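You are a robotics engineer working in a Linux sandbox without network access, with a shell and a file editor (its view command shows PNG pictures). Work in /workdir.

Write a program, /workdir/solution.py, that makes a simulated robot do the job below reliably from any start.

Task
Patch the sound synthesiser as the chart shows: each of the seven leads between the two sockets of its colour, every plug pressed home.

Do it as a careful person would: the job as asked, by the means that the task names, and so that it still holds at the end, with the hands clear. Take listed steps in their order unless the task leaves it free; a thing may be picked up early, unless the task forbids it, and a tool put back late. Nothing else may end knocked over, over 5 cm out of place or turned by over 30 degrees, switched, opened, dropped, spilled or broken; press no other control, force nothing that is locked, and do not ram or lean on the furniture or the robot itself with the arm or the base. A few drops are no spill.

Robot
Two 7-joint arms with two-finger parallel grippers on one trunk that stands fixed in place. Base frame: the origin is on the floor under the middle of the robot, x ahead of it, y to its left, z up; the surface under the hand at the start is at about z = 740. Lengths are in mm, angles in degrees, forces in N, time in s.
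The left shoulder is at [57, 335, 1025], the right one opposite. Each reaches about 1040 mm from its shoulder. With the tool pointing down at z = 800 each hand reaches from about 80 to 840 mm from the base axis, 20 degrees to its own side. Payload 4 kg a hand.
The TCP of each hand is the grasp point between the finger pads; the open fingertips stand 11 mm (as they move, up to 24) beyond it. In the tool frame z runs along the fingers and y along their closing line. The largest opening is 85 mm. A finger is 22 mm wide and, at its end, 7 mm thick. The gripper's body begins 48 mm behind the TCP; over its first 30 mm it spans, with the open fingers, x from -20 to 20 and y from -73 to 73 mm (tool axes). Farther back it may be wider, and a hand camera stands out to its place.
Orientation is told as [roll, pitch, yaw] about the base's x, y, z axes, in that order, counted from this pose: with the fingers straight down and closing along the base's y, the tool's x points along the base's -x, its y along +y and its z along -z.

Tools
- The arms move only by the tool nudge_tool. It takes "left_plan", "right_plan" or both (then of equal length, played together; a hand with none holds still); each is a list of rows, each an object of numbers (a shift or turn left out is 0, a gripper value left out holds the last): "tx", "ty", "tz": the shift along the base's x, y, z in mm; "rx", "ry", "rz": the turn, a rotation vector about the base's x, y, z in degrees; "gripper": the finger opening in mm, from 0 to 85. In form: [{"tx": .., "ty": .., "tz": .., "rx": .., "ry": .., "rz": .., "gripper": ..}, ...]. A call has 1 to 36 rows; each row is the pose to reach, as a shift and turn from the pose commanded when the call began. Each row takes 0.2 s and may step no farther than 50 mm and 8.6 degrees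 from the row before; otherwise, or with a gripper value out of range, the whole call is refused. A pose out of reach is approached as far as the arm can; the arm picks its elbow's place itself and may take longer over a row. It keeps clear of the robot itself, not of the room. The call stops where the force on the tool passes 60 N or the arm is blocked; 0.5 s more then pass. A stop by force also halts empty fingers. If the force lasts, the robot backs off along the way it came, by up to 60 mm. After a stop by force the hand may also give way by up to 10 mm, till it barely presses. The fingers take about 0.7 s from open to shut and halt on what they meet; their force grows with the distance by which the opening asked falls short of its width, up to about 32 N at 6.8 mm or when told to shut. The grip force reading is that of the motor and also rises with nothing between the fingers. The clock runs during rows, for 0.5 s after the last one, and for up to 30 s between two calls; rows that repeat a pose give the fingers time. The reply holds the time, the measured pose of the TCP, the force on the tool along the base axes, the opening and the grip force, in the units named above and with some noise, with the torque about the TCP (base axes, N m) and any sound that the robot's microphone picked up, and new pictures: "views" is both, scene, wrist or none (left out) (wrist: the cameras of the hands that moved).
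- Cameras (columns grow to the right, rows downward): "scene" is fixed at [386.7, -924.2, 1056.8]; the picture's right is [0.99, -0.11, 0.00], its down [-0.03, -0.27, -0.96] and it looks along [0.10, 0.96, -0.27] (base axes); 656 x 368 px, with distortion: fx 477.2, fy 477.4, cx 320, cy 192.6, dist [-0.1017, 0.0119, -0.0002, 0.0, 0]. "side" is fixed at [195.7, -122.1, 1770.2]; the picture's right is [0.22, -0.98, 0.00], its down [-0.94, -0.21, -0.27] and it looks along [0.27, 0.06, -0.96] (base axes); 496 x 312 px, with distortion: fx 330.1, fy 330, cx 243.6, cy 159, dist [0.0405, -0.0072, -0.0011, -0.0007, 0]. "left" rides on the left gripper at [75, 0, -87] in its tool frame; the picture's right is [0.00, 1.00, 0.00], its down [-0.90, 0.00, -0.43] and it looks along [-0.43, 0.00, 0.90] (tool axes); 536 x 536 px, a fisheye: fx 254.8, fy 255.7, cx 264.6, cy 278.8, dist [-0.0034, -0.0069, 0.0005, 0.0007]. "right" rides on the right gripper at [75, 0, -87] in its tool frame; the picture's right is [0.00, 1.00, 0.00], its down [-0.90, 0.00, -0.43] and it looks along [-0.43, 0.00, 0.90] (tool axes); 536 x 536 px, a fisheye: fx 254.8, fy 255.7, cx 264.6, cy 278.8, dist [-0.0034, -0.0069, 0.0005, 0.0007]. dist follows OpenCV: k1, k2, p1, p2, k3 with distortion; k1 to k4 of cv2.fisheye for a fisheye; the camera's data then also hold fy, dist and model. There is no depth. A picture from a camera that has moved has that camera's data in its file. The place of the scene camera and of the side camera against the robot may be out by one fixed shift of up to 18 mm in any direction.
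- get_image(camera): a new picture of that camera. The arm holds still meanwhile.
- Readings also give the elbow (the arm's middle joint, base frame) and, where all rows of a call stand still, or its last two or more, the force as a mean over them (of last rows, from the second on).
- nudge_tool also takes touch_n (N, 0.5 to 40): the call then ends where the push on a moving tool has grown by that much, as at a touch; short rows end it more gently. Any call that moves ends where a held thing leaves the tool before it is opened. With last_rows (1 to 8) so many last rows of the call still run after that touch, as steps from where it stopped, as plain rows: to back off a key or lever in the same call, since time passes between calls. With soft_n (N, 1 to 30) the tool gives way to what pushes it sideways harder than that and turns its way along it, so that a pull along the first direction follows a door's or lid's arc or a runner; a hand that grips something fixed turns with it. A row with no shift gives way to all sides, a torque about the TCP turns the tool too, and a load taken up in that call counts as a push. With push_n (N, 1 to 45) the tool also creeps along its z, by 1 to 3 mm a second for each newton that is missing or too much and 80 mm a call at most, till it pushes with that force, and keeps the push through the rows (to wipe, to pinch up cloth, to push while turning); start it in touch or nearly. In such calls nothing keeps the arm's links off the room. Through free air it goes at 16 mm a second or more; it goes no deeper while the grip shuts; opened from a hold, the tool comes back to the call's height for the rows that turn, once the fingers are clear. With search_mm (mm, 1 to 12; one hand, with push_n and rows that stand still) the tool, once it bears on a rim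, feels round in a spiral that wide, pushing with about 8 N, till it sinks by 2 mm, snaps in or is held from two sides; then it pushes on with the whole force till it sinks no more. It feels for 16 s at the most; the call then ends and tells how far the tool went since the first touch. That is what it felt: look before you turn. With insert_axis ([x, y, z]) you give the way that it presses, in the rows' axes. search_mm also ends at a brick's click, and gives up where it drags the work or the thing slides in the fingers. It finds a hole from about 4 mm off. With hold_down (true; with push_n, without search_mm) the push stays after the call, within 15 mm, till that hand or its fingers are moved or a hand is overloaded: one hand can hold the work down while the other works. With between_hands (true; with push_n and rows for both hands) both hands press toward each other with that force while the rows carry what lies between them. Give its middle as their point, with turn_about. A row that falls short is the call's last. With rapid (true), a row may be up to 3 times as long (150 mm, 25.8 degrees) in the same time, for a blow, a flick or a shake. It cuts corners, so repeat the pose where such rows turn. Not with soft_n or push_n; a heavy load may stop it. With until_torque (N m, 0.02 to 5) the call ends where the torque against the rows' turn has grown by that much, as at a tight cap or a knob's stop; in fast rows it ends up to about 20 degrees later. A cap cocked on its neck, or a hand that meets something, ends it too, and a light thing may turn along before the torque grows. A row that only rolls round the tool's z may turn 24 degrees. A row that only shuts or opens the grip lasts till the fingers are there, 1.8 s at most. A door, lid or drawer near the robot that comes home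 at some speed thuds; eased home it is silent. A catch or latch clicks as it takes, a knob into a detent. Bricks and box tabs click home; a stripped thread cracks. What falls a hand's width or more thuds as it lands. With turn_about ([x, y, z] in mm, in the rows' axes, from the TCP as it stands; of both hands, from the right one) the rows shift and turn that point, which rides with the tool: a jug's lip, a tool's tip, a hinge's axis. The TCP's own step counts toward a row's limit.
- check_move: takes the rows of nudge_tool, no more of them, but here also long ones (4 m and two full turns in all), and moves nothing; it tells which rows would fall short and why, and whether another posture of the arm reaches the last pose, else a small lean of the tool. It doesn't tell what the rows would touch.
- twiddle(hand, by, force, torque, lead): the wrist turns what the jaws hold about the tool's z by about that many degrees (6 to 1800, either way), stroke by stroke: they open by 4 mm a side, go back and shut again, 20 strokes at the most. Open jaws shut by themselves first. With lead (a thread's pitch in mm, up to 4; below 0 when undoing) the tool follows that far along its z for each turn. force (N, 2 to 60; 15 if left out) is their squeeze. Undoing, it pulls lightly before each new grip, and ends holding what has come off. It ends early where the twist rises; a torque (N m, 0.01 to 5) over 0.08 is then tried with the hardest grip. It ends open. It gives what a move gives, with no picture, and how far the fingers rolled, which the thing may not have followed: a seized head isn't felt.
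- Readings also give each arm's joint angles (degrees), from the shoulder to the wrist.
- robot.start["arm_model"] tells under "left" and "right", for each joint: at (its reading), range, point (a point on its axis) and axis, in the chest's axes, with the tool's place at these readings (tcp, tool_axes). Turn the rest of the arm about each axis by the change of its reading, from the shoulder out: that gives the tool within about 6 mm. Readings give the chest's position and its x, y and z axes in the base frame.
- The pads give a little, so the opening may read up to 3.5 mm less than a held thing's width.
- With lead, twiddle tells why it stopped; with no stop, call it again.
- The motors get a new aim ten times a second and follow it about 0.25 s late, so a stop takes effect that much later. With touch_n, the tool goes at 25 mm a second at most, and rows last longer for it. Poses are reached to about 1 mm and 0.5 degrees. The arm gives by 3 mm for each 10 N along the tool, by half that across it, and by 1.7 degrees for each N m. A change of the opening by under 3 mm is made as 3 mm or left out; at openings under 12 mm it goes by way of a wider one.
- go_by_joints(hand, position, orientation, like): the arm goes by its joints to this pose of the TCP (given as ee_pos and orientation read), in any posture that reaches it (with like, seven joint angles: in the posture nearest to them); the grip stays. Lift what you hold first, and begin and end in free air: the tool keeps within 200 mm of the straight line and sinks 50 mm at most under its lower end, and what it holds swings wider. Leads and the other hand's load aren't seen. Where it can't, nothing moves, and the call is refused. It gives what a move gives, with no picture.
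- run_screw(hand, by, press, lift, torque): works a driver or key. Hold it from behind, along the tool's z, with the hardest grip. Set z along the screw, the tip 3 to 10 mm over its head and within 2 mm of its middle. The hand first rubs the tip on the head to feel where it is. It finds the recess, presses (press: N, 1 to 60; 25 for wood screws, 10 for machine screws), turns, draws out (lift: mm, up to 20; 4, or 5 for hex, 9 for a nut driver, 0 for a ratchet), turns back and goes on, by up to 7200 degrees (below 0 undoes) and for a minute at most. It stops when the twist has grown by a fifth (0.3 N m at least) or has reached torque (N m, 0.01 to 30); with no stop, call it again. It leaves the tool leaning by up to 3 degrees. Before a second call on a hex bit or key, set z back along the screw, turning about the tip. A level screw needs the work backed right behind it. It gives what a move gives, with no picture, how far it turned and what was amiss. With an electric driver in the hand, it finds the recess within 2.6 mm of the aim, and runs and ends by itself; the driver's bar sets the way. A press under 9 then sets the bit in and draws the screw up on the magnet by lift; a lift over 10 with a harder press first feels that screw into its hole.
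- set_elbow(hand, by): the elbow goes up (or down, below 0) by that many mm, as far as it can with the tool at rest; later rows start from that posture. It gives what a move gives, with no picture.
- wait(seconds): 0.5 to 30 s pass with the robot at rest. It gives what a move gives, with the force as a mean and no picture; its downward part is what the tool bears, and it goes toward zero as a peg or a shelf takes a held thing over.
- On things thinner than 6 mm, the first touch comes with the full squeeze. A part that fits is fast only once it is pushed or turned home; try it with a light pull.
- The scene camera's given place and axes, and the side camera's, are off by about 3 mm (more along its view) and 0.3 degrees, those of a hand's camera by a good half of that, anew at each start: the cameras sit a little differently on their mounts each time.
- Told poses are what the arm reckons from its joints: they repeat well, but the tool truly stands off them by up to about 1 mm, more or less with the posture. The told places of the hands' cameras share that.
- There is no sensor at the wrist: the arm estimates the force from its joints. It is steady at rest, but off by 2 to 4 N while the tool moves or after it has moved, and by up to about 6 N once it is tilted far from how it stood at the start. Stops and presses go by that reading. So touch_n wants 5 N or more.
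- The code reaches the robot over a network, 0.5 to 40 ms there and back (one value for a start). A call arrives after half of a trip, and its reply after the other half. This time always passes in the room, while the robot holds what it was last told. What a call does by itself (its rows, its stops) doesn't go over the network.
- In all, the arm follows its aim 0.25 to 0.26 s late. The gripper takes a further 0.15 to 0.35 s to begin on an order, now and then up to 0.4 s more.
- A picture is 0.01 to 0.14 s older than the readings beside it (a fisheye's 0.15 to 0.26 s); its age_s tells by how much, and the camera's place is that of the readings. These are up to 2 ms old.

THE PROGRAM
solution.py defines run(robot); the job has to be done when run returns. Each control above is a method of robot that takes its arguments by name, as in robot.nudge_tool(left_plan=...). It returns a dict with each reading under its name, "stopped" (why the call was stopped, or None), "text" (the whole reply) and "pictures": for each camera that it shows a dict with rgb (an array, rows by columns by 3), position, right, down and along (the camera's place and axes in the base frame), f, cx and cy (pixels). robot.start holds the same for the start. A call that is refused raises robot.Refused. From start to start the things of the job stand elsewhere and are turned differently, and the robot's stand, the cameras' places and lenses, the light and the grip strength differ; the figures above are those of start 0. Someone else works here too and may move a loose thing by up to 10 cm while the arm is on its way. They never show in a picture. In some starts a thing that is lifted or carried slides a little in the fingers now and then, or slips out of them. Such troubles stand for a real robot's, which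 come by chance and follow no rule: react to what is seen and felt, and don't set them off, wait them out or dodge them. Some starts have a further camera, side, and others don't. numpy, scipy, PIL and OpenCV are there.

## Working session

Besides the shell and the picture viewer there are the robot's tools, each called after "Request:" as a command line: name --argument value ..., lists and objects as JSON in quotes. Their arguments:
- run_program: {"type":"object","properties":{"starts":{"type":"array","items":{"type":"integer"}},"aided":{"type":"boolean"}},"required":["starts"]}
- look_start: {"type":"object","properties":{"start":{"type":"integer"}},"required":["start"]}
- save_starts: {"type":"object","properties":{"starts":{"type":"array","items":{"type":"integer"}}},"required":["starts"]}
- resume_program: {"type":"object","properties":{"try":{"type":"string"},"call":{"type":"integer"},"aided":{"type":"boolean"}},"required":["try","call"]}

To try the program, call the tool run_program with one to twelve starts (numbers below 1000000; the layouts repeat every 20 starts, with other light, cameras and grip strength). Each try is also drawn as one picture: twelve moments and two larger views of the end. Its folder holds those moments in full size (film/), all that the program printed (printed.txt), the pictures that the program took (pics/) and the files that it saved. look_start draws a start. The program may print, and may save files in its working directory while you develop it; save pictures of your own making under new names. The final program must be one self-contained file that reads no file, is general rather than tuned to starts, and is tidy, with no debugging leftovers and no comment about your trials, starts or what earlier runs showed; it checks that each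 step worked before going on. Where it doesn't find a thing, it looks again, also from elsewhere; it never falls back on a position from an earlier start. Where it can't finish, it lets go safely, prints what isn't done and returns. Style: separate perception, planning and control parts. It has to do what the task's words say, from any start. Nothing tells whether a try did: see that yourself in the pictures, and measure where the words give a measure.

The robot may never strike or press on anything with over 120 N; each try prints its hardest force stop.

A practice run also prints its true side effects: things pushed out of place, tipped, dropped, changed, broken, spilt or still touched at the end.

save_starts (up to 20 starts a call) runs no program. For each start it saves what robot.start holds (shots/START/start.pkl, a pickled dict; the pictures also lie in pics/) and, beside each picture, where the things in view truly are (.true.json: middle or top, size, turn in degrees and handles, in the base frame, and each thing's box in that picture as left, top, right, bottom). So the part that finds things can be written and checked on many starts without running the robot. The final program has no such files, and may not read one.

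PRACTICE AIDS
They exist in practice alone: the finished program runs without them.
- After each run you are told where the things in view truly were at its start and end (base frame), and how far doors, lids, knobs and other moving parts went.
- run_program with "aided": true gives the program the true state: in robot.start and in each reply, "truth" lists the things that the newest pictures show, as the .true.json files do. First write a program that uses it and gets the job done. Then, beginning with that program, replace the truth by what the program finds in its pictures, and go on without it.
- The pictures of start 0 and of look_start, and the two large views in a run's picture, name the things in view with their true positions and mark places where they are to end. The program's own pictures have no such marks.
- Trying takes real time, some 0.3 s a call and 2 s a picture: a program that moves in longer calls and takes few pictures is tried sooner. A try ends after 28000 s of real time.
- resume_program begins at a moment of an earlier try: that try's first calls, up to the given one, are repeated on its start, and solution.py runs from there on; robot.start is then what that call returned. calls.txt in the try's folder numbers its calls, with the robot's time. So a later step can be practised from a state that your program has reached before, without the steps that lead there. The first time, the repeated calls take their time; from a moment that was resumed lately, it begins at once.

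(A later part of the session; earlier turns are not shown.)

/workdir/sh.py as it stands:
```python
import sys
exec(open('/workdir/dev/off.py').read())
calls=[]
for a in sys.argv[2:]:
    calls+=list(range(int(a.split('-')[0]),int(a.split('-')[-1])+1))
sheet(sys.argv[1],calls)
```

Request:
run_program --starts '[3,9,13,18]' --aided true

```text
start 3: the program ran to its end; ended at 261 s after 186 calls; force stops 0; side effects: none; picture: runs/026_start3/film.png
truly, at the start (base frame, mm): red patch lead middle [526.0, 231.0, 742.0]; red plug middle [552.0, 130.0, 746.0], turned 24.0 degrees; red plug middle [589.0, 148.0, 746.0], turned -152.0 degrees; yellow patch lead middle [465.0, -464.0, 742.0]; yellow plug middle [455.0, -360.0, 746.0], turned 174.0 degrees; yellow plug middle [497.0, -365.0, 746.0], turned 174.0 degrees; green patch lead middle [392.0, 230.0, 742.0]; green plug middle [363.0, 130.0, 746.0], turned -5.0 degrees; green plug middle [404.0, 126.0, 746.0], turned -5.0 degrees; blue patch lead middle [559.0, -471.0, 742.0]; blue plug middle [568.0, -367.0, 746.0], turned -17.0 degrees; blue plug middle [608.0, -379.0, 746.0], turned -16.0 degrees; orange patch lead middle [318.0, -196.0, 742.0]; orange plug middle [360.0, -101.0, 746.0], turned -36.0 degrees; orange plug middle [394.0, -125.0, 746.0], turned -36.0 degrees; purple patch lead middle [456.0, 262.0, 744.0]
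truly, at the end (base frame, mm): red patch lead middle [526.0, 231.0, 742.0]; red plug middle [552.0, 130.0, 746.0], turned 24.0 degrees; red plug middle [589.0, 148.0, 746.0], turned -152.0 degrees; yellow patch lead middle [465.0, -465.0, 742.0]; yellow plug middle [455.0, -360.0, 746.0], turned 173.0 degrees; yellow plug middle [499.0, -367.0, 746.0], turned 172.0 degrees; green patch lead middle [392.0, 230.0, 742.0]; green plug middle [363.0, 130.0, 746.0], turned -5.0 degrees; green plug middle [404.0, 126.0, 746.0], turned -5.0 degrees; blue patch lead middle [560.0, -62.0, 822.0]; blue plug middle [533.0, -140.0, 795.0], turned 116.0 degrees; blue plug middle [510.0, 21.0, 795.0], turned -110.0 degrees; orange patch lead middle [318.0, -196.0, 742.0]; orange plug middle [360.0, -101.0, 746.0], turned -36.0 degrees; orange plug middle [394.0, -125.0, 746.0], turned -36.0 degrees; purple patch lead middle [456.0, 262.0, 744.0]
[18] blue lead: dropped on purpose
[28] blue lead: the fingers came down on something
[119] white lead: dropped on purpose
[186] Not patched: red, yellow, orange, purple, green

start 9: the program ran to its end; ended at 308 s after 214 calls; force stops 0; side effects: none; picture: runs/026_start9/film.png
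truly, at the start (base frame, mm): red patch lead middle [645.0, 184.0, 742.0]; red plug middle [641.0, 80.0, 746.0], turned -170.0 degrees; red plug middle [683.0, 87.0, 746.0], turned 10.0 degrees; yellow patch lead middle [463.0, -443.0, 742.0]; yellow plug middle [404.0, -357.0, 746.0], turned -157.0 degrees; yellow plug middle [442.0, -341.0, 746.0], turned -157.0 degrees; green patch lead middle [271.0, 243.0, 742.0]; green plug middle [289.0, 141.0, 746.0], turned 22.0 degrees; green plug middle [328.0, 156.0, 746.0], turned 21.0 degrees; blue patch lead middle [576.0, -464.0, 742.0]; blue plug middle [543.0, -365.0, 746.0], turned 7.0 degrees; blue plug middle [585.0, -360.0, 746.0], turned 7.0 degrees; orange patch lead middle [265.0, -172.0, 742.0]; orange plug middle [290.0, -70.0, 746.0], turned -26.0 degrees; orange plug middle [328.0, -89.0, 746.0], turned -26.0 degrees; purple patch lead middle [408.0, 232.0, 742.0]
truly, at the end (base frame, mm): red patch lead middle [645.0, 184.0, 742.0]; red plug middle [641.0, 80.0, 746.0], turned -170.0 degrees; red plug middle [683.0, 87.0, 746.0], turned 10.0 degrees; yellow patch lead middle [473.0, 0.0, 791.0]; yellow plug middle [454.0, -134.0, 791.0], turned -1.0 degrees; yellow plug middle [364.0, 18.0, 759.0], turned -5.0 degrees; green patch lead middle [271.0, 243.0, 742.0]; green plug middle [289.0, 141.0, 746.0], turned 22.0 degrees; green plug middle [328.0, 156.0, 746.0], turned 21.0 degrees; blue patch lead middle [485.0, -66.0, 823.0]; blue plug middle [471.0, -140.0, 795.0], turned 152.0 degrees; blue plug middle [449.0, 21.0, 795.0], turned -173.0 degrees; orange patch lead middle [265.0, -172.0, 742.0]; orange plug middle [290.0, -70.0, 746.0], turned -26.0 degrees; orange plug middle [328.0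, -89.0, 746.0], turned -26.0 degrees; purple patch lead middle [408.0, 232.0, 742.0]
[20] blue lead: dropped on purpose
[115] white lead: dropped on purpose
[146] white lead: no plug was found hanging from it
[214] Not patched: red, yellow, orange, purple, green

start 13: the program ran to its end; ended at 534 s after 381 calls; force stops 0; side effects: none; picture: runs/026_start13/film.png
truly, at the start (base frame, mm): red patch lead middle [616.0, 232.0, 742.0]; red plug middle [602.0, 128.0, 746.0], turned -176.0 degrees; red plug middle [644.0, 132.0, 746.0], turned 4.0 degrees; yellow patch lead middle [422.0, -451.0, 742.0]; yellow plug middle [391.0, -352.0, 746.0], turned -174.0 degrees; yellow plug middle [433.0, -347.0, 746.0], turned -174.0 degrees; green patch lead middle [214.0, 255.0, 742.0]; green plug middle [237.0, 153.0, 746.0], turned 25.0 degrees; green plug middle [275.0, 170.0, 746.0], turned 24.0 degrees; blue patch lead middle [579.0, -465.0, 742.0]; blue plug middle [521.0, -378.0, 746.0], turned 22.0 degrees; blue plug middle [560.0, -363.0, 746.0], turned 22.0 degrees; orange patch lead middle [369.0, -104.0, 742.0]; orange plug middle [319.0, -17.0, 746.0], turned -153.0 degrees; orange plug middle [356.0, 2.0, 746.0], turned 28.0 degrees; purple patch lead middle [377.0, 280.0, 742.0]
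truly, at the end (base frame, mm): red patch lead middle [616.0, 232.0, 742.0]; red plug middle [602.0, 128.0, 746.0], turned -176.0 degrees; red plug middle [644.0, 132.0, 746.0], turned 4.0 degrees; yellow patch lead middle [422.0, -451.0, 742.0]; yellow plug middle [393.0, -351.0, 746.0], turned -176.0 degrees; yellow plug middle [433.0, -347.0, 746.0], turned 5.0 degrees; green patch lead middle [214.0, 255.0, 742.0]; green plug middle [237.0, 153.0, 746.0], turned 25.0 degrees; green plug middle [275.0, 170.0, 746.0], turned 24.0 degrees; blue patch lead middle [513.0, -49.0, 818.0]; blue plug middle [466.0, -133.0, 795.0], turned 90.0 degrees; blue plug middle [462.0, 29.0, 795.0], turned -46.0 degrees; orange patch lead middle [369.0, -104.0, 742.0]; orange plug middle [319.0, -17.0, 746.0], turned -153.0 degrees; orange plug middle [356.0, 2.0, 746.0], turned 28.0 degrees; purple patch lead middle [377.0, 280.0, 742.0]
[18] blue lead: dropped on purpose
[28] blue lead: the fingers came down on something
[75] blue lead: the plug moved as it was taken
[128] white lead: dropped on purpose
[169] white lead: no plug was found hanging from it
[198] white lead: no plug was found hanging from it
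[234] white lead: stopped in row 11 (left hand): the held thing left the tool; the commanded pose is now the measure
[254] white lead: the left fingers missed, and shut to 0.0 mm
[291] white lead: stopped in row 9 (left hand): the held thing left the tool; the commanded pose is now the measured
[380] Not patched: red, yellow, orange, purple, green

start 18: the program ran to its end; ended at 378 s after 244 calls; force stops 0; side effects: none; picture: runs/026_start18/film.png
truly, at the start (base frame, mm): red patch lead middle [822.0, 192.0, 742.0]; red plug middle [743.0, 124.0, 746.0], turned 143.0 degrees; red plug middle [776.0, 98.0, 746.0], turned -37.0 degrees; yellow patch lead middle [508.0, -466.0, 742.0]; yellow plug middle [495.0, -363.0, 746.0], turned 175.0 degrees; yellow plug middle [537.0, -366.0, 746.0], turned 175.0 degrees; green patch lead middle [410.0, 229.0, 742.0]; green plug middle [382.0, 129.0, 746.0], turned -4.0 degrees; green plug middle [423.0, 126.0, 746.0], turned -4.0 degrees; blue patch lead middle [691.0, -450.0, 742.0]; blue plug middle [628.0, -368.0, 746.0], turned 25.0 degrees; blue plug middle [666.0, -350.0, 746.0], turned 26.0 degrees; orange patch lead middle [400.0, -93.0, 742.0]; orange plug middle [379.0, 9.0, 746.0], turned 180.0 degrees; orange plug middle [421.0, 9.0, 746.0], turned 180.0 degrees; purple patch lead middle [620.0, 232.0, 742.0]
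truly, at the end (base frame, mm): red patch lead middle [822.0, 192.0, 742.0]; red plug middle [743.0, 124.0, 746.0], turned 143.0 degrees; red plug middle [776.0, 98.0, 746.0], turned -37.0 degrees; yellow patch lead middle [511.0, -464.0, 742.0]; yellow plug middle [509.0, -359.0, 746.0], turned 175.0 degrees; yellow plug middle [524.0, -366.0, 746.0], turned -178.0 degrees; green patch lead middle [410.0, 229.0, 742.0]; green plug middle [382.0, 129.0, 746.0], turned -4.0 degrees; green plug middle [423.0, 126.0, 746.0], turned -4.0 degrees; blue patch lead middle [608.0, -68.0, 817.0]; blue plug middle [567.0, -141.0, 795.0], turned 143.0 degrees; blue plug middle [578.0, 21.0, 795.0], turned -135.0 degrees; orange patch lead middle [400.0, -93.0, 742.0]; orange plug middle [379.0, 9.0, 746.0], turned 180.0 degrees; orange plug middle [421.0, 9.0, 746.0], turned 180.0 degrees; purple patch lead middle [620.0, 232.0, 742.0]
[20] blue lead: dropped on purpose
[107] white lead: dropped on purpose
[123] white lead: the right fingers missed, and shut to 0.0 mm
[135] white lead: it has slipped out of the fingers
[176] white lead: stopped in row 10 (left hand): the held thing left the tool; the commanded pose is now the measure
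[244] Not patched: red, yellow, orange, purple, green
```

```bash
cd /workdir; grep -A200 'DROP white' runs/026_start13/trace.txt | grep -v 'swing\|take_post\|cord_near\|aim' | cut -c1-130 | head -95; grep -B12 'held thing left' runs/026_start18/trace.txt | grep -v swing | cut -c1-150 | head -16
```

```text
[126|181] DROP white
[127|182]   ! thud 
[128|183] >> white lead: dropped on purpose
[128|183] pick_up white
[128|183] survey white
[140|204]    close_on right w 11.2 f 22.7 [14.1  0.  22.9] 90 at [ 379.5 -307.4  745.5]
[141|207] hand_over white right
[145|213]    hanging_plug 1 0.73 off [ 25.8 -15.2  -1.4] tilt 9 
[149|217]    hanging_plug 1 0.73 off [ 25.8 -15.5  -2.4] tilt 10 
[153|220]    hanging_plug 1 0.66 off [ 25.1 -21.6   1.2] tilt 4 
[153|220]    hanging_plug None
[153|220] bring_to_spot white left
[157|230]    hanging_plug 2 0.74 off [18.1 -1.4  5.5] tilt 20 
[161|235]    hanging_plug 1 0.75 off [ 2.8 -1.1 -3.8] tilt 16 
[165|239]    hanging_plug 1 0.75 off [ 3.3 -2.6 -4.6] tilt 14 
[169|242]    hanging_plug 1 0.64 off [  9.6 -12.4   3. ] tilt 8 
[169|242]    hanging_plug None
[169|242] >> white lead: no plug was found hanging from it
[169|242] hand_over white right
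[173|248]    hanging_plug 1 0.76 off [11.8  4.6  0.2] tilt 10 
[177|251]    hanging_plug 1 0.65 off [-52.1  35.6  -2.6] tilt 22 
[177|251]    hanging_plug None
[177|251] bring_to_spot white left
[181|261]    hanging_plug 2 0.74 off [ 7.7 13.3  4.8] tilt 17 
[185|266]    hanging_plug 1 0.75 off [11.5  5.1 -0.1] tilt 12 
[189|270]    hanging_plug 1 0.64 off [12.1  0.7 -0.6] tilt 3 
[193|273]    hanging_plug 1 0.63 off [ 6.8 -1.8 -0.3] tilt 16 
[193|273]    hanging_plug None
[193|273] put_down white
[198|285] >> white lead: no plug was found hanging from it
[198|285] pick_up white
[198|285] survey white
[201|287]    lying_stretches [397.  308.4 741.6] 0.67 110 [405.  282.4 741.6] 0.64 110
[201|287]    lying_stretches [ 565.5 -359.9  741.6] 0.98 63 [ 445.5 -307.9  741.6] 0.94 82
[203|291]    lying_stretches [ 563.5 -359.9  741.6] 0.99 64 [ 427.5 -305.9  741.6] 0.98 65
[207|300]    close_on right w 2.9 f 22.9 [13.4  0.  24.2] 90 at [ 461.5 -387.9  741.6]
[208|303] hand_over white right
[212|310]    hanging_plug None
[216|313]    hanging_plug None
[216|313] bring_to_spot white left
[220|322]    hanging_plug 2 0.88 off [-18.6  -5.8  47.1] tilt 19 
[224|327]    hanging_plug 1 0.86 off [-1.2  3.8  3.1] tilt 8 
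[228|330]    hanging_plug 1 0.84 off [1.  0.1 0.6] tilt 20 
[228|330]    hanging_plug 2 0.85 off [0.2 0.4 1. ] tilt 20 
[228|330]    air_grasps gap 15 rpy [ 23. -34. -19.]
[230|335]    close_on left w 11.2 f 23.2 [10.9 -0.  31.3] 43 at [ 400.2 -275.6  876. ]
[231|335]    held_plug 0.69 [10.9 -0.  31.3] 43.2 -> [10.2 -0.1 30.8] 42.2 
[231|335] hand_over white left
[234|339]   ! None stopped in row 11 (left hand): the held thing left the tool; the commanded pose is now the measured one
[234|339] >> white lead: stopped in row 11 (left hand): the held thing left the tool; the commanded pose is now the measured one
[234|339] hand_over white right
[238|345]    hanging_plug 1 0.73 off [-21.5 -73.6   7.3] tilt 17 
[242|349]    hanging_plug 1 0.74 off [-24.9 -67.2   9.8] tilt 7 
[246|352]    hanging_plug 1 0.69 off [-55.1 -10.1  -8.4] tilt 14 
[250|355]    hanging_plug 1 0.70 off [-61.   -8.6  -3.1] tilt 11 
[250|355]    hanging_plug 2 0.69 off [-29.8 -37.7  26.5] tilt 15 
[250|355]    air_grasps gap 20 rpy [-13. -35. -70.]
[254|362] >> white lead: the left fingers missed, and shut to 0.0 mm
[254|362] hand_over white right
[258|367]    hanging_plug 1 0.75 off [-19.7 -80.4   6.9] tilt 12 
[262|370]    hanging_plug 1 0.70 off [-64.   -2.    1.5] tilt 10 
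[266|374]    hanging_plug 1 0.71 off [-60.9  -2.5  -2.5] tilt 3 
[266|374]    hanging_plug None
[266|374] bring_to_spot white left
[270|384]    hanging_plug 2 0.90 off [-33.4 -13.2  41.4] tilt 10 
[274|389]    hanging_plug 1 0.92 off [-32.5 -66.2   3.9] tilt 11 
[278|393]    hanging_plug 1 0.93 off [-32.4 -65.4   4.2] tilt 10 
[282|396]    hanging_plug 1 0.71 off [-64.1   3.7  -4.9] tilt 7 
[282|396]    hanging_plug 2 0.85 off [-37.4 -41.2  15.9] tilt 19 
[282|396]    air_grasps gap 36 rpy [-12. -52. -68.]
[284|402]    close_on left w 11.2 f 22.8 [ 9.3  0.  32.5] 35 at [ 362.6 -297.2  890.9]
[285|402]    held_plug 0.62 [ 9.3  0.  32.5] 35.2 -> [ 9.   0.1 32. ] 35.2 
[285|402] hand_over white left
[288|406]   ! None stopped in row 9 (left hand): the held thing left the tool; the commanded pose is now the measured one
[288|406] put_down white
[291|416] >> white lead: stopped in row 9 (left hand): the held thing left the tool; the commanded pose is now the measured one
[291|416] pick_up white
[291|416] survey white
[294|418]    lying_stretches [397.  309.1 741.6] 0.64 110 [407.  233.1 741.6] 0.60 110
[294|418]    lying_stretches [ 307.6 -303.1  741.6] 0.99 66 [ 363.6 -281.1  741.6] 0.98 66
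[296|422]    lying_stretches [ 307.6 -301.1  741.6] 1.00 65 [ 363.6 -273.1  741.6] 0.97 58
[300|428]    close_on right w 1.9 f 23.1 [13.7 -0.  25.2] 89 at [ 317.6 -321.1  741.6]
[301|432] hand_over white right
[305|439]    hanging_plug 1 0.66 off [ -3.7 -78.8   9.5] tilt 9 
[309|443]    hanging_plug 1 0.67 off [ -5.  -74.    9.1] tilt 8 
[313|446]    hanging_plug 1 0.71 off [-56.3  12.2  -0.8] tilt 5 
[317|450]    hanging_plug 1 0.70 off [-56.   12.2  -1. ] tilt 5 
[317|450]    hanging_plug None
[317|450] bring_to_spot white left
[321|459]    hanging_plug 2 0.90 off [-21.3 -14.8  35.4] tilt 11 
[325|465]    hanging_plug 1 0.80 off [-0.4 -0.8 -0.9] tilt 12 
[329|468]    hanging_plug 1 0.80 off [ 0.9 -1.1 -1.6] tilt 12 
[333|471]    hanging_plug 1 0.75 off [ 4.6 -0.1 -2.2] tilt 14 
[333|471]    hanging_plug 2 0.78 off [-0.3  2.1  0.7] tilt 13 
[333|471]    air_grasps gap 53 rpy [-16. -36. -39.]
[157|254]    hanging_plug 2 0.84 off [-50.6 -32.5  42.3] tilt 18 
[161|260]    hanging_plug 1 0.82 off [-1.4  3.6  2.1] tilt 12 
[165|264]    hanging_plug 1 0.82 off [0.1 1.8 0.7] tilt 12 
[169|267]    hanging_plug 1 0.83 off [-4.4  2.8  3.3] tilt 10 
[169|267]    hanging_plug 2 0.82 off [ 0.7  0.4 -0. ] tilt 20 
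[169|267]    air_grasps gap 16 rpy [ 11. -35.  -0.]
[171|271]    close_on left w 10.7 f 30.2 [11.1  0.  30.9] 46 at [ 480.4 -264.   875. ]
[172|271]    held_plug 0.79 [11.1  0.  30.9] 45.8 -> [10.9 -0.2 30.9] 45.1 
[172|271] hand_over white left
[173|274]   ! None stopped in row 10 (left hand): the held thing left the tool; the commanded pose is now the measured one
[173|274] put_down white
[176|283] >> white lead: stopped in row 10 (left hand): the held thing left the tool; the commanded pose is now the measured one
```

```bash
cd /workdir && python3 sh.py 026_start13 145 149 155 157 173 177; grep -h 'hanging_plug 2' runs/026*/trace.txt | cut -c1-90 | awk '{print $4}' | tr '\n' ' '
```

```text
0.88 0.99 0.93 0.74 0.74 0.88 0.85 0.69 0.90 0.85 0.90 0.78 0.79 0.87 0.90 0.84 0.82 0.79 0.84 0.92 0.96 0.86 0.79 1.00 1.01 0.90 0.78 0.91 
```

View /workdir/v/a.png

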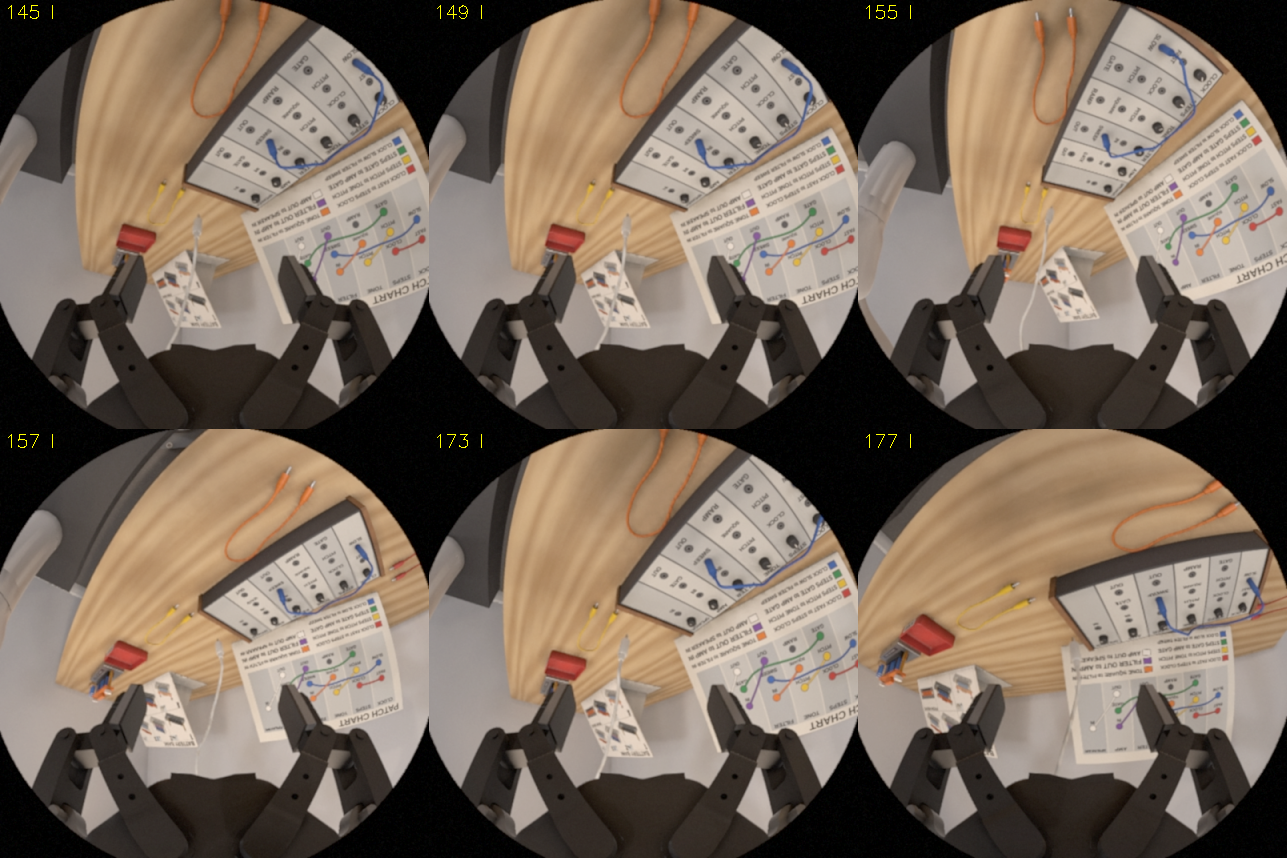

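```bash
cd /workdir; ls; ls src dev; wc -l src/*.py; cat mk.sh
```

```text
dev
lg.py
mk.sh
mont.py
pics
pv.py
runs
sh.py
shots
solution.py
src
src_014
src_016
src_019
src_023
start0
t.py
t2.py
v
dev:
arch.py
base.py
calls.py
cam.py
cn.py
curl.py
debug.py
drop.py
e1.py
e2.py
e3.py
e4.py
e5.py
e6.py
e7.py
e8.py
e9.py
ed.py
flop.py
flop2.py
flop3.py
flop4.py
g1.py
g2.py
hw.py
hw2.py
hw3.py
hw4.py
k1.py
k2.py
kin.py
land.py
land2.py
lay.py
layouts.json
lean.py
mkres.py
mock.py
moved.py
off.py
off40.npy
pr.py
pr2.py
pz.py
res.py
res_mounts.pkl
seat.py
sets.py
stat.py
swing.py
t1.py
two.py
wh.py
white.py
xp.py
zs.py

src:
a_head.py
b_view.py
c_panel.py
d_colour.py
e_plugs.py
f_plan.py
g_control.py
h_job.py
  129 src/a_head.py
  151 src/b_view.py
  107 src/c_panel.py
   98 src/d_colour.py
  300 src/e_plugs.py
  488 src/f_plan.py
  161 src/g_control.py
  546 src/h_job.py
 1980 total
#!/bin/bash
cd /workdir; cat src/*.py > solution.py
for f in "$@"; do cat dev/$f.py >> solution.py; done
python3 -c "import solution" && python3 -m pyflakes solution.py 2>/dev/null | head
```

```bash
cd /workdir; cat src/h_job.py
```

```text
# ======================================================================================
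# The job
# ======================================================================================

MOST_STEPS, ROUNDS = 16, 3
ENTERED, DETENT, STILL, PUSHED_ASIDE = 5.0, 7.7, 0.7, 2.3
CORD_AREA, MOST_SWEEPS, CLEARLY_PROUD = 20.0, 4, 3.0


class Job:
    """Takes stock of hands and sockets, and does the next thing that a lead needs."""

    def __init__(self, robot):
        self.arms, self.room = Arms(robot), Room()
        chest = np.array(robot.start["chest position"], float)
        self.reaches = {hand: Reach(hand, robot.start["arm_model"][hand], chest) for hand in HANDS}
        self.patch, self.colour = {}, None
        self.grips = {}  # the plug in each holding hand, in the tool's frame; the older grip first
        self.makeshift = set()  # hands whose grip won't do for a socket
        self.cramped = set()  # sockets at which a cord may get under the plug
        self.sweeps = dict.fromkeys(SOCKETS, 0)
        self.proud = set()  # sockets whose plug is in, but doesn't seem to be home
        self.heard = set()  # sockets whose plug was heard to snap home
        self.picks = self.fumbles = 0  # how often this lead was reached for on the table, and a hand-over failed

    def go(self, ends, then=(), **options):
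        """Take the hands to their ends through free air, in postures that can follow the way."""
        arms = self.arms
        legs = route(self.room, self.reaches, arms.poses(), ends, self.grips) + list(then)
        steps = arms.steps(legs)[len(arms.steps(legs[:1])) - 1:]
        for hand in ends:
            posture = self.reaches[hand].better_posture(arms.joints(hand), [step[hand] for step in steps])
            if posture is not None:
                arms.move(legs[:1])
                arms.take_posture(hand, posture)
        arms.move(legs, **options)

    # ---- Looking round ----

    def spot_panel(self, views):
        """Search these views for the panel, all over the table. Gives whether it was found."""
        panel, quality = max((find_panel(view, (520.0, -50.0), 220.0, np.arange(-45.0, 46.0, 2.5)) for view in views),
                             key=lambda fit: fit[1])
        if quality > PANEL_MATCH:
            self.room.panel = panel
        return quality > PANEL_MATCH

    def find_synthesiser(self):
        arms = self.arms
        pictures = arms.robot.start["pictures"]
        for hand in HANDS:
            arms.mounts[hand] = camera_mount([arms.view(hand, pictures[hand])])
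        if self.spot_panel([arms.view(hand, pictures[hand]) for hand in HANDS]):
            return
        for x in (480.0, 600.0, 400.0):
            arms.move([{hand: Pose(np.array([x, SIDE[hand] * 150.0, 1040.0]), TOOL_DOWN) for hand in HANDS}], rest=1)
            if self.spot_panel([arms.look(hand) for hand in HANDS]):
                return
        raise Setback("the synthesiser wasn't found")

    def find_synthesiser_again(self):
        """Raise the hands, with what they hold, till their cameras have the panel in view again."""
        arms = self.arms
        for _ in range(2):
            arms.move([{hand: self.reaches[hand].pushed_out(pose.shifted(70.0 * Z)) for hand, pose in arms.poses().items()}],
                      step=25.0, rest=1)
            if self.spot_panel([arms.look(hand) for hand in HANDS]):
                return

    def panel_in(self, view):
        """The panel as a view has it; the room follows if the synthesiser has been moved."""
        known = self.room.panel
        panel, quality = fit_panel(view, known)
        if quality < PANEL_MATCH:
            panel, quality = find_panel(view, known.p, 120.0, bearing(known.R[:, 0]) + np.arange(-20.0, 21.0, 2.5))
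        if quality < PANEL_MATCH:
            raise Setback("the panel isn't to be seen")
        if known.gap(panel)[0] > 4.0 or known.gap(panel)[1] > 1.5:
            self.room.panel = panel_pose(panel.p[0], panel.p[1], known.p[2], bearing(panel.R[:, 0]))
        return panel

    def study_chart(self):
        for attempt in range(5):
            hand = HANDS[attempt % 2]
            self.go({hand: chart_view(self.room, hand, attempt), OTHER[hand]: park_pose(OTHER[hand], self.room.panel.p)}, rest=1)
            view = self.arms.look(hand)
            chart = find_chart(view, self.room.panel)
            patch = read_chart(view, chart)
            if patch:
                self.room.chart, self.patch = chart, patch
                return
        raise Setback("the chart couldn't be read")

    def survey(self, colours, finder):
        """Look over the table, from more places if need be, till a place to grasp is found on each of these leads."""
        def graspable(plugs):
            return choose_pick(room, self.reaches, plugs) is not None

        room = self.room
        room.lying.update({colour: [] for colour in colours})
        for poses in zip(*[survey_poses(room, hand) for hand in HANDS]):
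            self.go({hand: self.reaches[hand].leaned(pose) for hand, pose in zip(HANDS, poses)},
                    openings=dict.fromkeys(HANDS, WIDE), rest=1)
            views = [self.arms.look(hand) for hand in HANDS]
            with contextlib.suppress(Setback):
                self.panel_in(min(views, key=lambda view: np.linalg.norm(view.position - room.panel.p)))
            for colour in colours:
                room.lying[colour] = max([room.lying[colour]] + [finder(view, colour, view.position, 320.0) for view in views],
                                         key=lambda plugs: (graspable(plugs), sum(plug.score for plug in plugs)))
            if all(graspable(room.lying[colour]) for colour in colours):
                return

    # ---- Taking plugs ----

    def close_on(self, hand, plug):
        """Shut the fingers on a plug, or open them again and report that it isn't there."""
        opening = self.arms.width(hand)
        width = self.arms.grip(hand, 0.0)
        if not (width > EMPTY_WIDTH if plug.inset else on_barrel(width)):
            self.arms.grip(hand, opening)
            self.arms.move([{hand: self.arms.pose(hand).backed(70.0)}])
            raise (Missed if width < BARREL_RADIUS else Setback)(f"the {hand} fingers missed, and shut to {width:.1f} mm")
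        held = plug.seen_from(self.arms.pose(hand))
        self.grips[hand] = Plug(held.shoulder * [1.0, 0.0, 1.0], unit(held.axis * [1.0, 0.0, 1.0]), inset=plug.inset)

    def forget_grip(self, hand):
        del self.grips[hand]
        self.makeshift.discard(hand)

    def let_go(self, hand, opening, back):
        self.arms.grip(hand, opening)
        self.forget_grip(hand)
        self.arms.move([{hand: self.arms.pose(hand).backed(back)}], step=25.0, rest=1)

    def hover_over_lead(self, finder):
        """Bring a hand to just over the best of the places on the lying lead that a finder sees. Gives that choice."""
        room, colour = self.room, self.colour
        if not room.lying.get(colour):
            self.survey([colour], finder)
        choice = choose_pick(room, self.reaches, room.lying.pop(colour))
        if not choice:
            raise Setback("no part of the lead lies within reach")
        hand, reach = choice.hand, self.reaches[choice.hand]
        self.go({hand: look_down_pose(room, reach, hand, choice.pose), OTHER[hand]: park_pose(OTHER[hand], choice.pose.p)},
                openings={hand: WIDE}, rest=1)
        view = self.arms.look(hand)
        plugs = finder(view, colour, choice.plug.middle, 170.0)
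        choice = choose_pick(room, self.reaches, plugs, [hand], lambda plug: clutter_beside(view, colour, plug))
        if not choice:
            raise Setback("the lead isn't where it was")
        self.go({hand: reach.leaned(choice.pose.backed(SAFE_Z - choice.pose.p[2]))}, [{hand: choice.pose.backed(40.0)}],
                openings={hand: TABLE_OPENING}, rest=1)
        return choice

    def pick_up(self):
        """Lift a lying lead off the table by a plug, or by its cord if the plugs prove hard to get at."""
        arms, room = self.arms, self.room
        self.picks += 1
        by_cord = self.picks > 2 and self.picks % 3 != 2
        choice = self.hover_over_lead(lying_stretches if by_cord else lying_plugs)
        hand = choice.hand
        if not by_cord:
            plugs = lying_plugs(arms.look(hand), self.colour, choice.plug.middle, 16.0, GLIMPSE_MATCH)[:1]
            choice = choose_pick(room, self.reaches, plugs, [hand], turned_like=arms.pose(hand))
        if not choice:
            raise Setback("the plug isn't where it was")
        arms.move([{hand: choice.pose.backed(13.0)}], step=15.0)
        arms.move([{hand: choice.pose}], step=3.0, touch=9.0)
        if arms.pose(hand).p[2] > choice.pose.p[2] + 4.0:
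            arms.move([{hand: choice.pose.backed(60.0)}])
            raise Setback("the fingers came down on something")
        self.close_on(hand, choice.plug)
        arms.move([{hand: pose} for pose in lifting_poses(room, self.reaches[hand], choice.pose)], step=34.0)

    def present(self, holder):
        """Let the lead hang from one hand; the other lets go of any plug. Gives where the free plug should hang."""
        receiver = OTHER[holder]
        spot = hang_spot(self.room, receiver, self.fumbles)
        ends = {holder: hang_pose(holder, self.grips[holder], spot, self.fumbles)}
        if receiver in self.grips:
            self.go({**ends, receiver: release_pose(self.reaches[receiver], self.grips[receiver], spot, ends[holder])})
            self.let_go(receiver, WIDE, 60.0)
        self.go({**ends, receiver: side_look(receiver, spot)}, openings={receiver: WIDE}, rest=8, gently=True)
        if self.arms.width(holder) < EMPTY_WIDTH:
            raise Setback("it has slipped out of the fingers")
        return spot

    def watch(self, hand, spot):
        """A view of the plug that hangs near a spot, taken once it has stopped swinging, and that plug."""
        misses = 0
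        for _ in range(12):
            earlier = self.arms.look(hand)
            self.arms.wait(0.5)
            view = self.arms.look(hand)
            plug = hanging_plug([view], self.colour, spot)
            if plug and swing([earlier, view], self.colour, plug) < STILL:
                break
            misses += plug is None
            if misses == 2:
                break
            self.arms.wait(2.0)
        return view, plug

    def find_hanging(self, hand, spot):
        """The plug that hangs near a spot, from a look at its side and one from the front; None if it isn't found."""
        aside, plug = self.watch(hand, spot)
        if not plug:
            return None
        self.arms.move([{hand: front_look(hand, plug.middle)}], rest=1)
        return hanging_plug([aside, self.watch(hand, spot)[0]], self.colour, spot)

    def bring_to_spot(self, hand, spot):
        """Look from afar for a plug that a kinked cord keeps off its spot, and let the other hand bring it there.

        The lead is lowered by stages till the plug comes into view. Gives whether it did.
        """
        arms, holder = self.arms, OTHER[hand]
        looks, held = far_looks(hand, spot), arms.pose(holder)
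        for lowered in (held.shifted(-drop * Z) for drop in (0.0, 55.0, 110.0)):
            if min(hand_gap(look, lowered) for look in looks) < HAND_GAP:
                break
            views = []
            for look in looks:
                arms.move([{hand: look, holder: lowered}], rest=1 if views else 20, gently=True)
                views.append(arms.look(hand))
            plug = hanging_plug(views, self.colour, spot, 100.0)
            if plug:
                centred = self.reaches[holder].leaned(lowered.shifted(spot - plug.middle))
                arms.move([{holder: centred}, {hand: side_look(hand, spot)}], rest=8, gently=True)
                return True
        return False

    def take_hanging(self, hand, plug):
        arms, reach = self.arms, self.reaches[hand]
        for grasp in air_grasps(reach, plug, arms.pose(OTHER[hand])):
            legs = [{hand: grasp.backed(55.0)}, {hand: grasp}]
            if reach.follows(arms.joints(hand), [step[hand] for step in arms.steps(legs)]):
                break
        else:
            raise Setback("the hanging plug is out of reach")
        arms.move(legs, openings={hand: HANDOVER_OPENING}, step=18.0)
        self.close_on(hand, plug)
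        found = held_plug(arms.look(hand), self.colour, self.grips[hand])
        if found.score < HELD_MATCH or np.linalg.norm(found.shoulder - self.grips[hand].shoulder) > PUSHED_ASIDE:
            self.let_go(hand, HANDOVER_OPENING, 60.0)
            raise Setback("the plug moved as it was taken")

    def hand_over(self, holder):
        """Let the other hand take the plug that hangs from this one; after three failures, lay the lead down."""
        receiver = OTHER[holder]
        try:
            spot = self.present(holder)
            plug = self.find_hanging(receiver, spot)
            if not plug and self.bring_to_spot(receiver, spot):
                plug = self.find_hanging(receiver, spot)
            if not plug:
                raise Setback("no plug was found hanging from it")
            self.take_hanging(receiver, plug)
        except Setback:
            self.fumbles += 1
            if self.fumbles % 3 == 0:
                self.put_down()
            raise

    def put_down(self):
        """Let go of the lead: on the table beside the synthesiser, unless it is plugged in at one end."""
        self.take_stock()
        for hand in list(self.grips)[::-1]:
            if len(self.grips) == 1 and not self.filled():
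                above, *down = laying_poses(self.room, self.reaches[hand], self.grips[hand])
                self.go({hand: above, OTHER[hand]: park_pose(OTHER[hand])}, [{hand: pose} for pose in down])
            self.let_go(hand, HANDOVER_OPENING, 80.0)

    # ---- At the sockets ----

    def aside(self, hand, socket, yaw):
        """Where a hand waits while the other works at a socket."""
        if hand in self.grips:
            return {hand: waiting_pose(self.room, self.reaches[hand], self.grips[hand], socket, yaw)}
        return {hand: park_pose(hand, self.room.socket(socket))}

    def aim(self, hand, socket):
        """Look past the held plug at its socket. Gives the socket's place as this hand's camera has it."""
        view, expected = self.arms.look(hand), self.room.socket(socket)
        try:
            mouth = self.panel_in(view).world(socket_place(socket))
        except Setback:
            self.find_synthesiser_again()
            raise
        if np.linalg.norm(mouth - expected) > 16.0:
            raise Setback("the synthesiser has been moved")
        grip = held_plug(view, self.colour, self.grips[hand])
        if grip.score < HELD_MATCH or not fit_to_insert(grip):
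            self.makeshift.add(hand)
            raise Setback("the plug has shifted in the fingers")
        self.grips[hand] = grip
        if cord_near(view, mouth) > CORD_AREA:
            self.cramped.add(socket)
        return mouth

    def enter(self, hand, socket, yaw):
        """Feel the pin into its socket. Gives the tool's pose for the tip at the socket's mouth."""
        arms, steps = self.arms, None
        while True:
            mouth = self.aim(hand, socket)
            grip = self.grips[hand]
            level = upright(grip, mouth + PIN * Z, yaw)
            arms.settle(hand, level.shifted(4.0 * Z))
            arms.move([{hand: arms.pose(hand).shifted(-15.3 * Z)}], step=1.7, touch=10.0)
            tool = arms.pose(hand)
            depth = level.p[2] - tool.p[2]
            if depth > ENTERED:
                return tool.shifted((depth + DETENT) / 2 * Z)
            if steps is None:
                steps = search_steps(depth)
            if not steps:
                break
            self.grips[hand] = moved_along_sight(grip, arms.mounts[hand], steps.pop(0))
            arms.move([{hand: tool.shifted(7.0 * Z)}], rest=1)
        reached = arms.feel_round(hand, 18.0, 5.0)
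        if tool.p[2] - reached.p[2] < ENTERED or not on_barrel(arms.width(hand)):
            self.makeshift.add(hand)
            arms.move([{hand: tool.shifted(7.0 * Z)}])
            raise Setback("the pin didn't go into its socket")
        return Pose(np.r_[reached.p[:2], tool.p[2]], tool.R)

    def sweep(self, hand, socket, level):
        """Draw the pin out and circle it just over the panel, to push cords away from the socket."""
        self.sweeps[socket] += 1
        centre = level.shifted(1.3 * Z)
        self.arms.move([{hand: centre}], step=4.0, rest=1)
        poses = sweeping_poses(self.room, centre, socket, (-1.0) ** self.sweeps[socket])
        self.arms.move([{hand: pose} for pose in poses + [level.shifted(7.0 * Z)]], step=14.0, rest=1)

    def plug_in(self, hand, socket):
        """Put the plug that a hand holds into a socket and press it home."""
        arms, room = self.arms, self.room
        yaw = socket_yaw(room, self.reaches[hand], self.grips[hand], socket)
        self.go({hand: upright(self.grips[hand], room.socket(socket) + (PIN + 7.0) * Z, yaw),
                 **self.aside(OTHER[hand], socket, yaw)}, rest=1)
        latched = arms.latched
        level = self.enter(hand, socket, yaw)
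        if socket in self.cramped and arms.latched <= latched:
            self.sweep(hand, socket, level)
            self.enter(hand, socket, yaw)
        room.seated[socket] = self.colour
        self.proud.add(socket)
        self.press_home(hand, socket, latched, (21.0, 24.0, 26.0))
        self.let_go(hand, SOCKET_OPENING, 50.0)
        if socket in self.heard and is_home(self.plug_height(hand, socket)):
            self.proud.remove(socket)

    def press_home(self, hand, socket, latched, forces):
        """Press a held plug with one force after another, till one more plug than before has snapped home."""
        arms = self.arms
        for force in forces:
            if arms.latched <= latched and on_barrel(arms.width(hand)):
                arms.press(hand, force, pressing_way(self.reaches[hand], arms.pose(hand)))
        if arms.latched > latched:
            self.heard.add(socket)

    def press_afresh(self, hand, socket):
        """Take a plug that stands proud and press it again.

        One that still doesn't snap home stands on a cord, and is pulled out for another go.
        """
        self.take_standing(hand, socket)
        self.press_home(hand, socket, self.arms.latched, (24.0,) if socket in self.heard else (23.0, 27.0))
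        if socket not in self.heard and self.sweeps[socket] < MOST_SWEEPS:
            self.cramped.add(socket)
            self.pull_out(hand, socket)
            raise Setback("a plug doesn't snap home, so it is put in again")
        self.proud.remove(socket)
        self.let_go(hand, SOCKET_OPENING, 50.0)

    def plug_height(self, hand, socket):
        """How high the plug in a socket stands; None if that isn't to be seen."""
        view = self.arms.look(hand)
        with contextlib.suppress(Setback):
            return standing_plug(view, self.room.seated[socket], self.panel_in(view), socket)
        return None

    def face_socket(self, hand, socket):
        """Bring an empty hand to just behind the plug in a socket, unless it is there."""
        yaw = socket_yaw(self.room, self.reaches[hand], UPRIGHT_GRIP, socket)
        grasp = upright(UPRIGHT_GRIP, self.room.socket(socket), yaw)
        if self.arms.pose(hand).gap(grasp.backed(50.0))[0] > 22.0:
            self.go({hand: grasp.backed(100.0), **self.aside(OTHER[hand], socket, yaw)}, [{hand: grasp.backed(50.0)}],
                    openings={hand: SOCKET_OPENING}, rest=1)

    def take_standing(self, hand, socket):
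        """Take the plug in a socket; the socket counts as empty if the fingers find none."""
        arms = self.arms
        self.face_socket(hand, socket)
        height = self.plug_height(hand, socket)
        plug = Plug(self.room.socket(socket) + (2.0 if height is None else height) * Z, -Z)
        grasp = upright(UPRIGHT_GRIP, plug.shoulder, tool_yaw(hand, arms.pose(hand).R))
        arms.move([{hand: grasp.backed(20.0)}], step=15.0)
        if all(arms.move([{hand: grasp}], step=4.0, touch=12.0) for _ in range(2)) and arms.pose(hand).gap(grasp)[0] > 4.0:
            arms.move([{hand: grasp.backed(50.0)}], step=15.0, rest=1)
            raise Setback("the fingers don't get round the plug")
        try:
            self.close_on(hand, plug)
        except Missed:
            self.vacate(socket)
            raise

    def vacate(self, socket):
        del self.room.seated[socket]
        self.proud.discard(socket)
        self.heard.discard(socket)

    def pull_out(self, hand, socket):
        """Draw a held plug out of its socket, and so far away that its cord has to settle anew."""
        self.vacate(socket)
        pose, reach = self.arms.pose(hand), self.reaches[hand]
        self.arms.move([{hand: pose.shifted(30.0 * Z)}], step=8.0)
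        if len(self.grips) == 1 and not self.filled():
            way = lifting_poses(self.room, reach, pose)
        else:
            way = [pose.shifted(90.0 * Z), reach.pushed_out(pose.shifted((-50.0, SIDE[hand] * 40.0 * (self.sweeps[socket] % 2), 120.0)))]
        self.arms.move([{hand: pose} for pose in way], step=25.0)

    def unplug(self, hand, socket):
        """Pull a plug out again, so that the lead can be taken afresh."""
        self.take_standing(hand, socket)
        self.pull_out(hand, socket)

    # ---- Lead by lead ----

    def take_stock(self):
        """Note plugs that have slipped out of the fingers, or so far that only the cord is held."""
        for hand in list(self.grips):
            if self.arms.width(hand) < EMPTY_WIDTH:
                self.forget_grip(hand)
            elif not on_barrel(self.arms.width(hand)):
                self.makeshift.add(hand)

    def sockets(self):
        """The lead's socket for each hand."""
        return dict(zip(HANDS, sorted(self.patch[self.colour])))

    def filled(self):
        """The hands whose socket has the lead's plug in it."""
        return [hand for hand, socket in self.sockets().items() if socket in self.room.seated]

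    def next_step(self):
        """Do the one thing that the lead needs next."""
        self.take_stock()
        sockets, filled, holders = self.sockets(), self.filled(), list(self.grips)
        ready = [hand for hand in holders if hand not in self.makeshift and fit_to_insert(self.grips[hand])]
        proud = [hand for hand in filled if sockets[hand] in self.proud]
        if proud and len(ready) + len(filled) == 2:
            self.press_afresh(OTHER[holders[0]] if holders else proud[0], sockets[proud[0]])
        elif len(ready) + len(filled) == 2:
            hand = min(ready, key=lambda holder: sockets[holder][1])  # the back row first: its cord then stays ahead
            self.plug_in(hand, sockets[hand])
        elif filled:
            self.unplug(OTHER[holders[0]] if holders else filled[0], sockets[filled[0]])
        elif holders:
            self.hand_over((ready or holders)[0])
        else:
            self.pick_up()

    def patched(self, colour):
        return all(socket in self.room.seated and socket not in self.proud for socket in self.patch[colour])

    def all_latched(self):
        return self.arms.latched >= len(self.room.seated)

    def patch_lead(self, colour):
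        self.colour, self.picks, self.fumbles = colour, 0, 0
        for _ in range(MOST_STEPS):
            if self.patched(colour):
                return
            try:
                self.next_step()
            except Setback as setback:
                print(f"{colour} lead: {setback}")
        self.put_down()

    def doubtful_sockets(self):
        """Look at all plugs from several places. Gives the sockets whose plug seems missing or proud."""
        room, views = self.room, []
        for poses in zip(*[inspection_poses(room, hand) for hand in HANDS]):
            self.go({hand: self.reaches[hand].pushed_out(pose) for hand, pose in zip(HANDS, poses)},
                    openings=dict.fromkeys(HANDS, WIDE), rest=1)
            for view in map(self.arms.look, HANDS):
                with contextlib.suppress(Setback):
                    views.append((view, self.panel_in(view)))
        doubtful = []
        for socket, colour in room.seated.items():
            heights = [standing_plug(view, colour, panel, socket) for view, panel in views]
            heights = [height for height in heights if height is not None] or [np.inf]
            if min(heights) > CLEARLY_PROUD or not (self.all_latched() or is_home(np.median(heights))):
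                doubtful.append(socket)
        return doubtful

    def inspect(self):
        """Check that every plug is still in and home; a closer look tells which are to be pressed again."""
        for socket in self.doubtful_sockets():
            hand = "left" if socket_place(socket)[1] > 0 else "right"
            self.proud.add(socket)
            with contextlib.suppress(Setback):
                self.face_socket(hand, socket)
                if is_home(self.plug_height(hand, socket)):
                    self.proud.remove(socket)

    def patch_all(self):
        for colour in patch_order(self.patch):
            self.patch_lead(colour)

    def do(self):
        self.find_synthesiser()
        self.study_chart()
        self.survey(list(self.patch), lying_plugs)
        self.patch_all()
        for _ in range(ROUNDS):
            self.inspect()
            self.patch_all()
            if all(map(self.patched, self.patch)) and self.all_latched():
                return

    def finish(self):
        if self.room.panel:
            self.put_down()
            self.go({hand: park_pose(hand) for hand in HANDS})

    def report(self):
        missing = [colour for colour in TINTS
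                   if colour not in self.patch or not (self.patched(colour) and self.heard.issuperset(self.patch[colour]))]
        if missing:
            return "Not patched: " + ", ".join(missing)
        return "All seven leads are patched." if self.all_latched() else "All leads are in, but a plug was heard to come loose."


def run(robot):
    job = Job(robot)
    for stage in (job.do, job.finish):
        try:
            stage()
        except Setback as setback:
            print(f"Stopped: {setback}")
    print(job.report())
```

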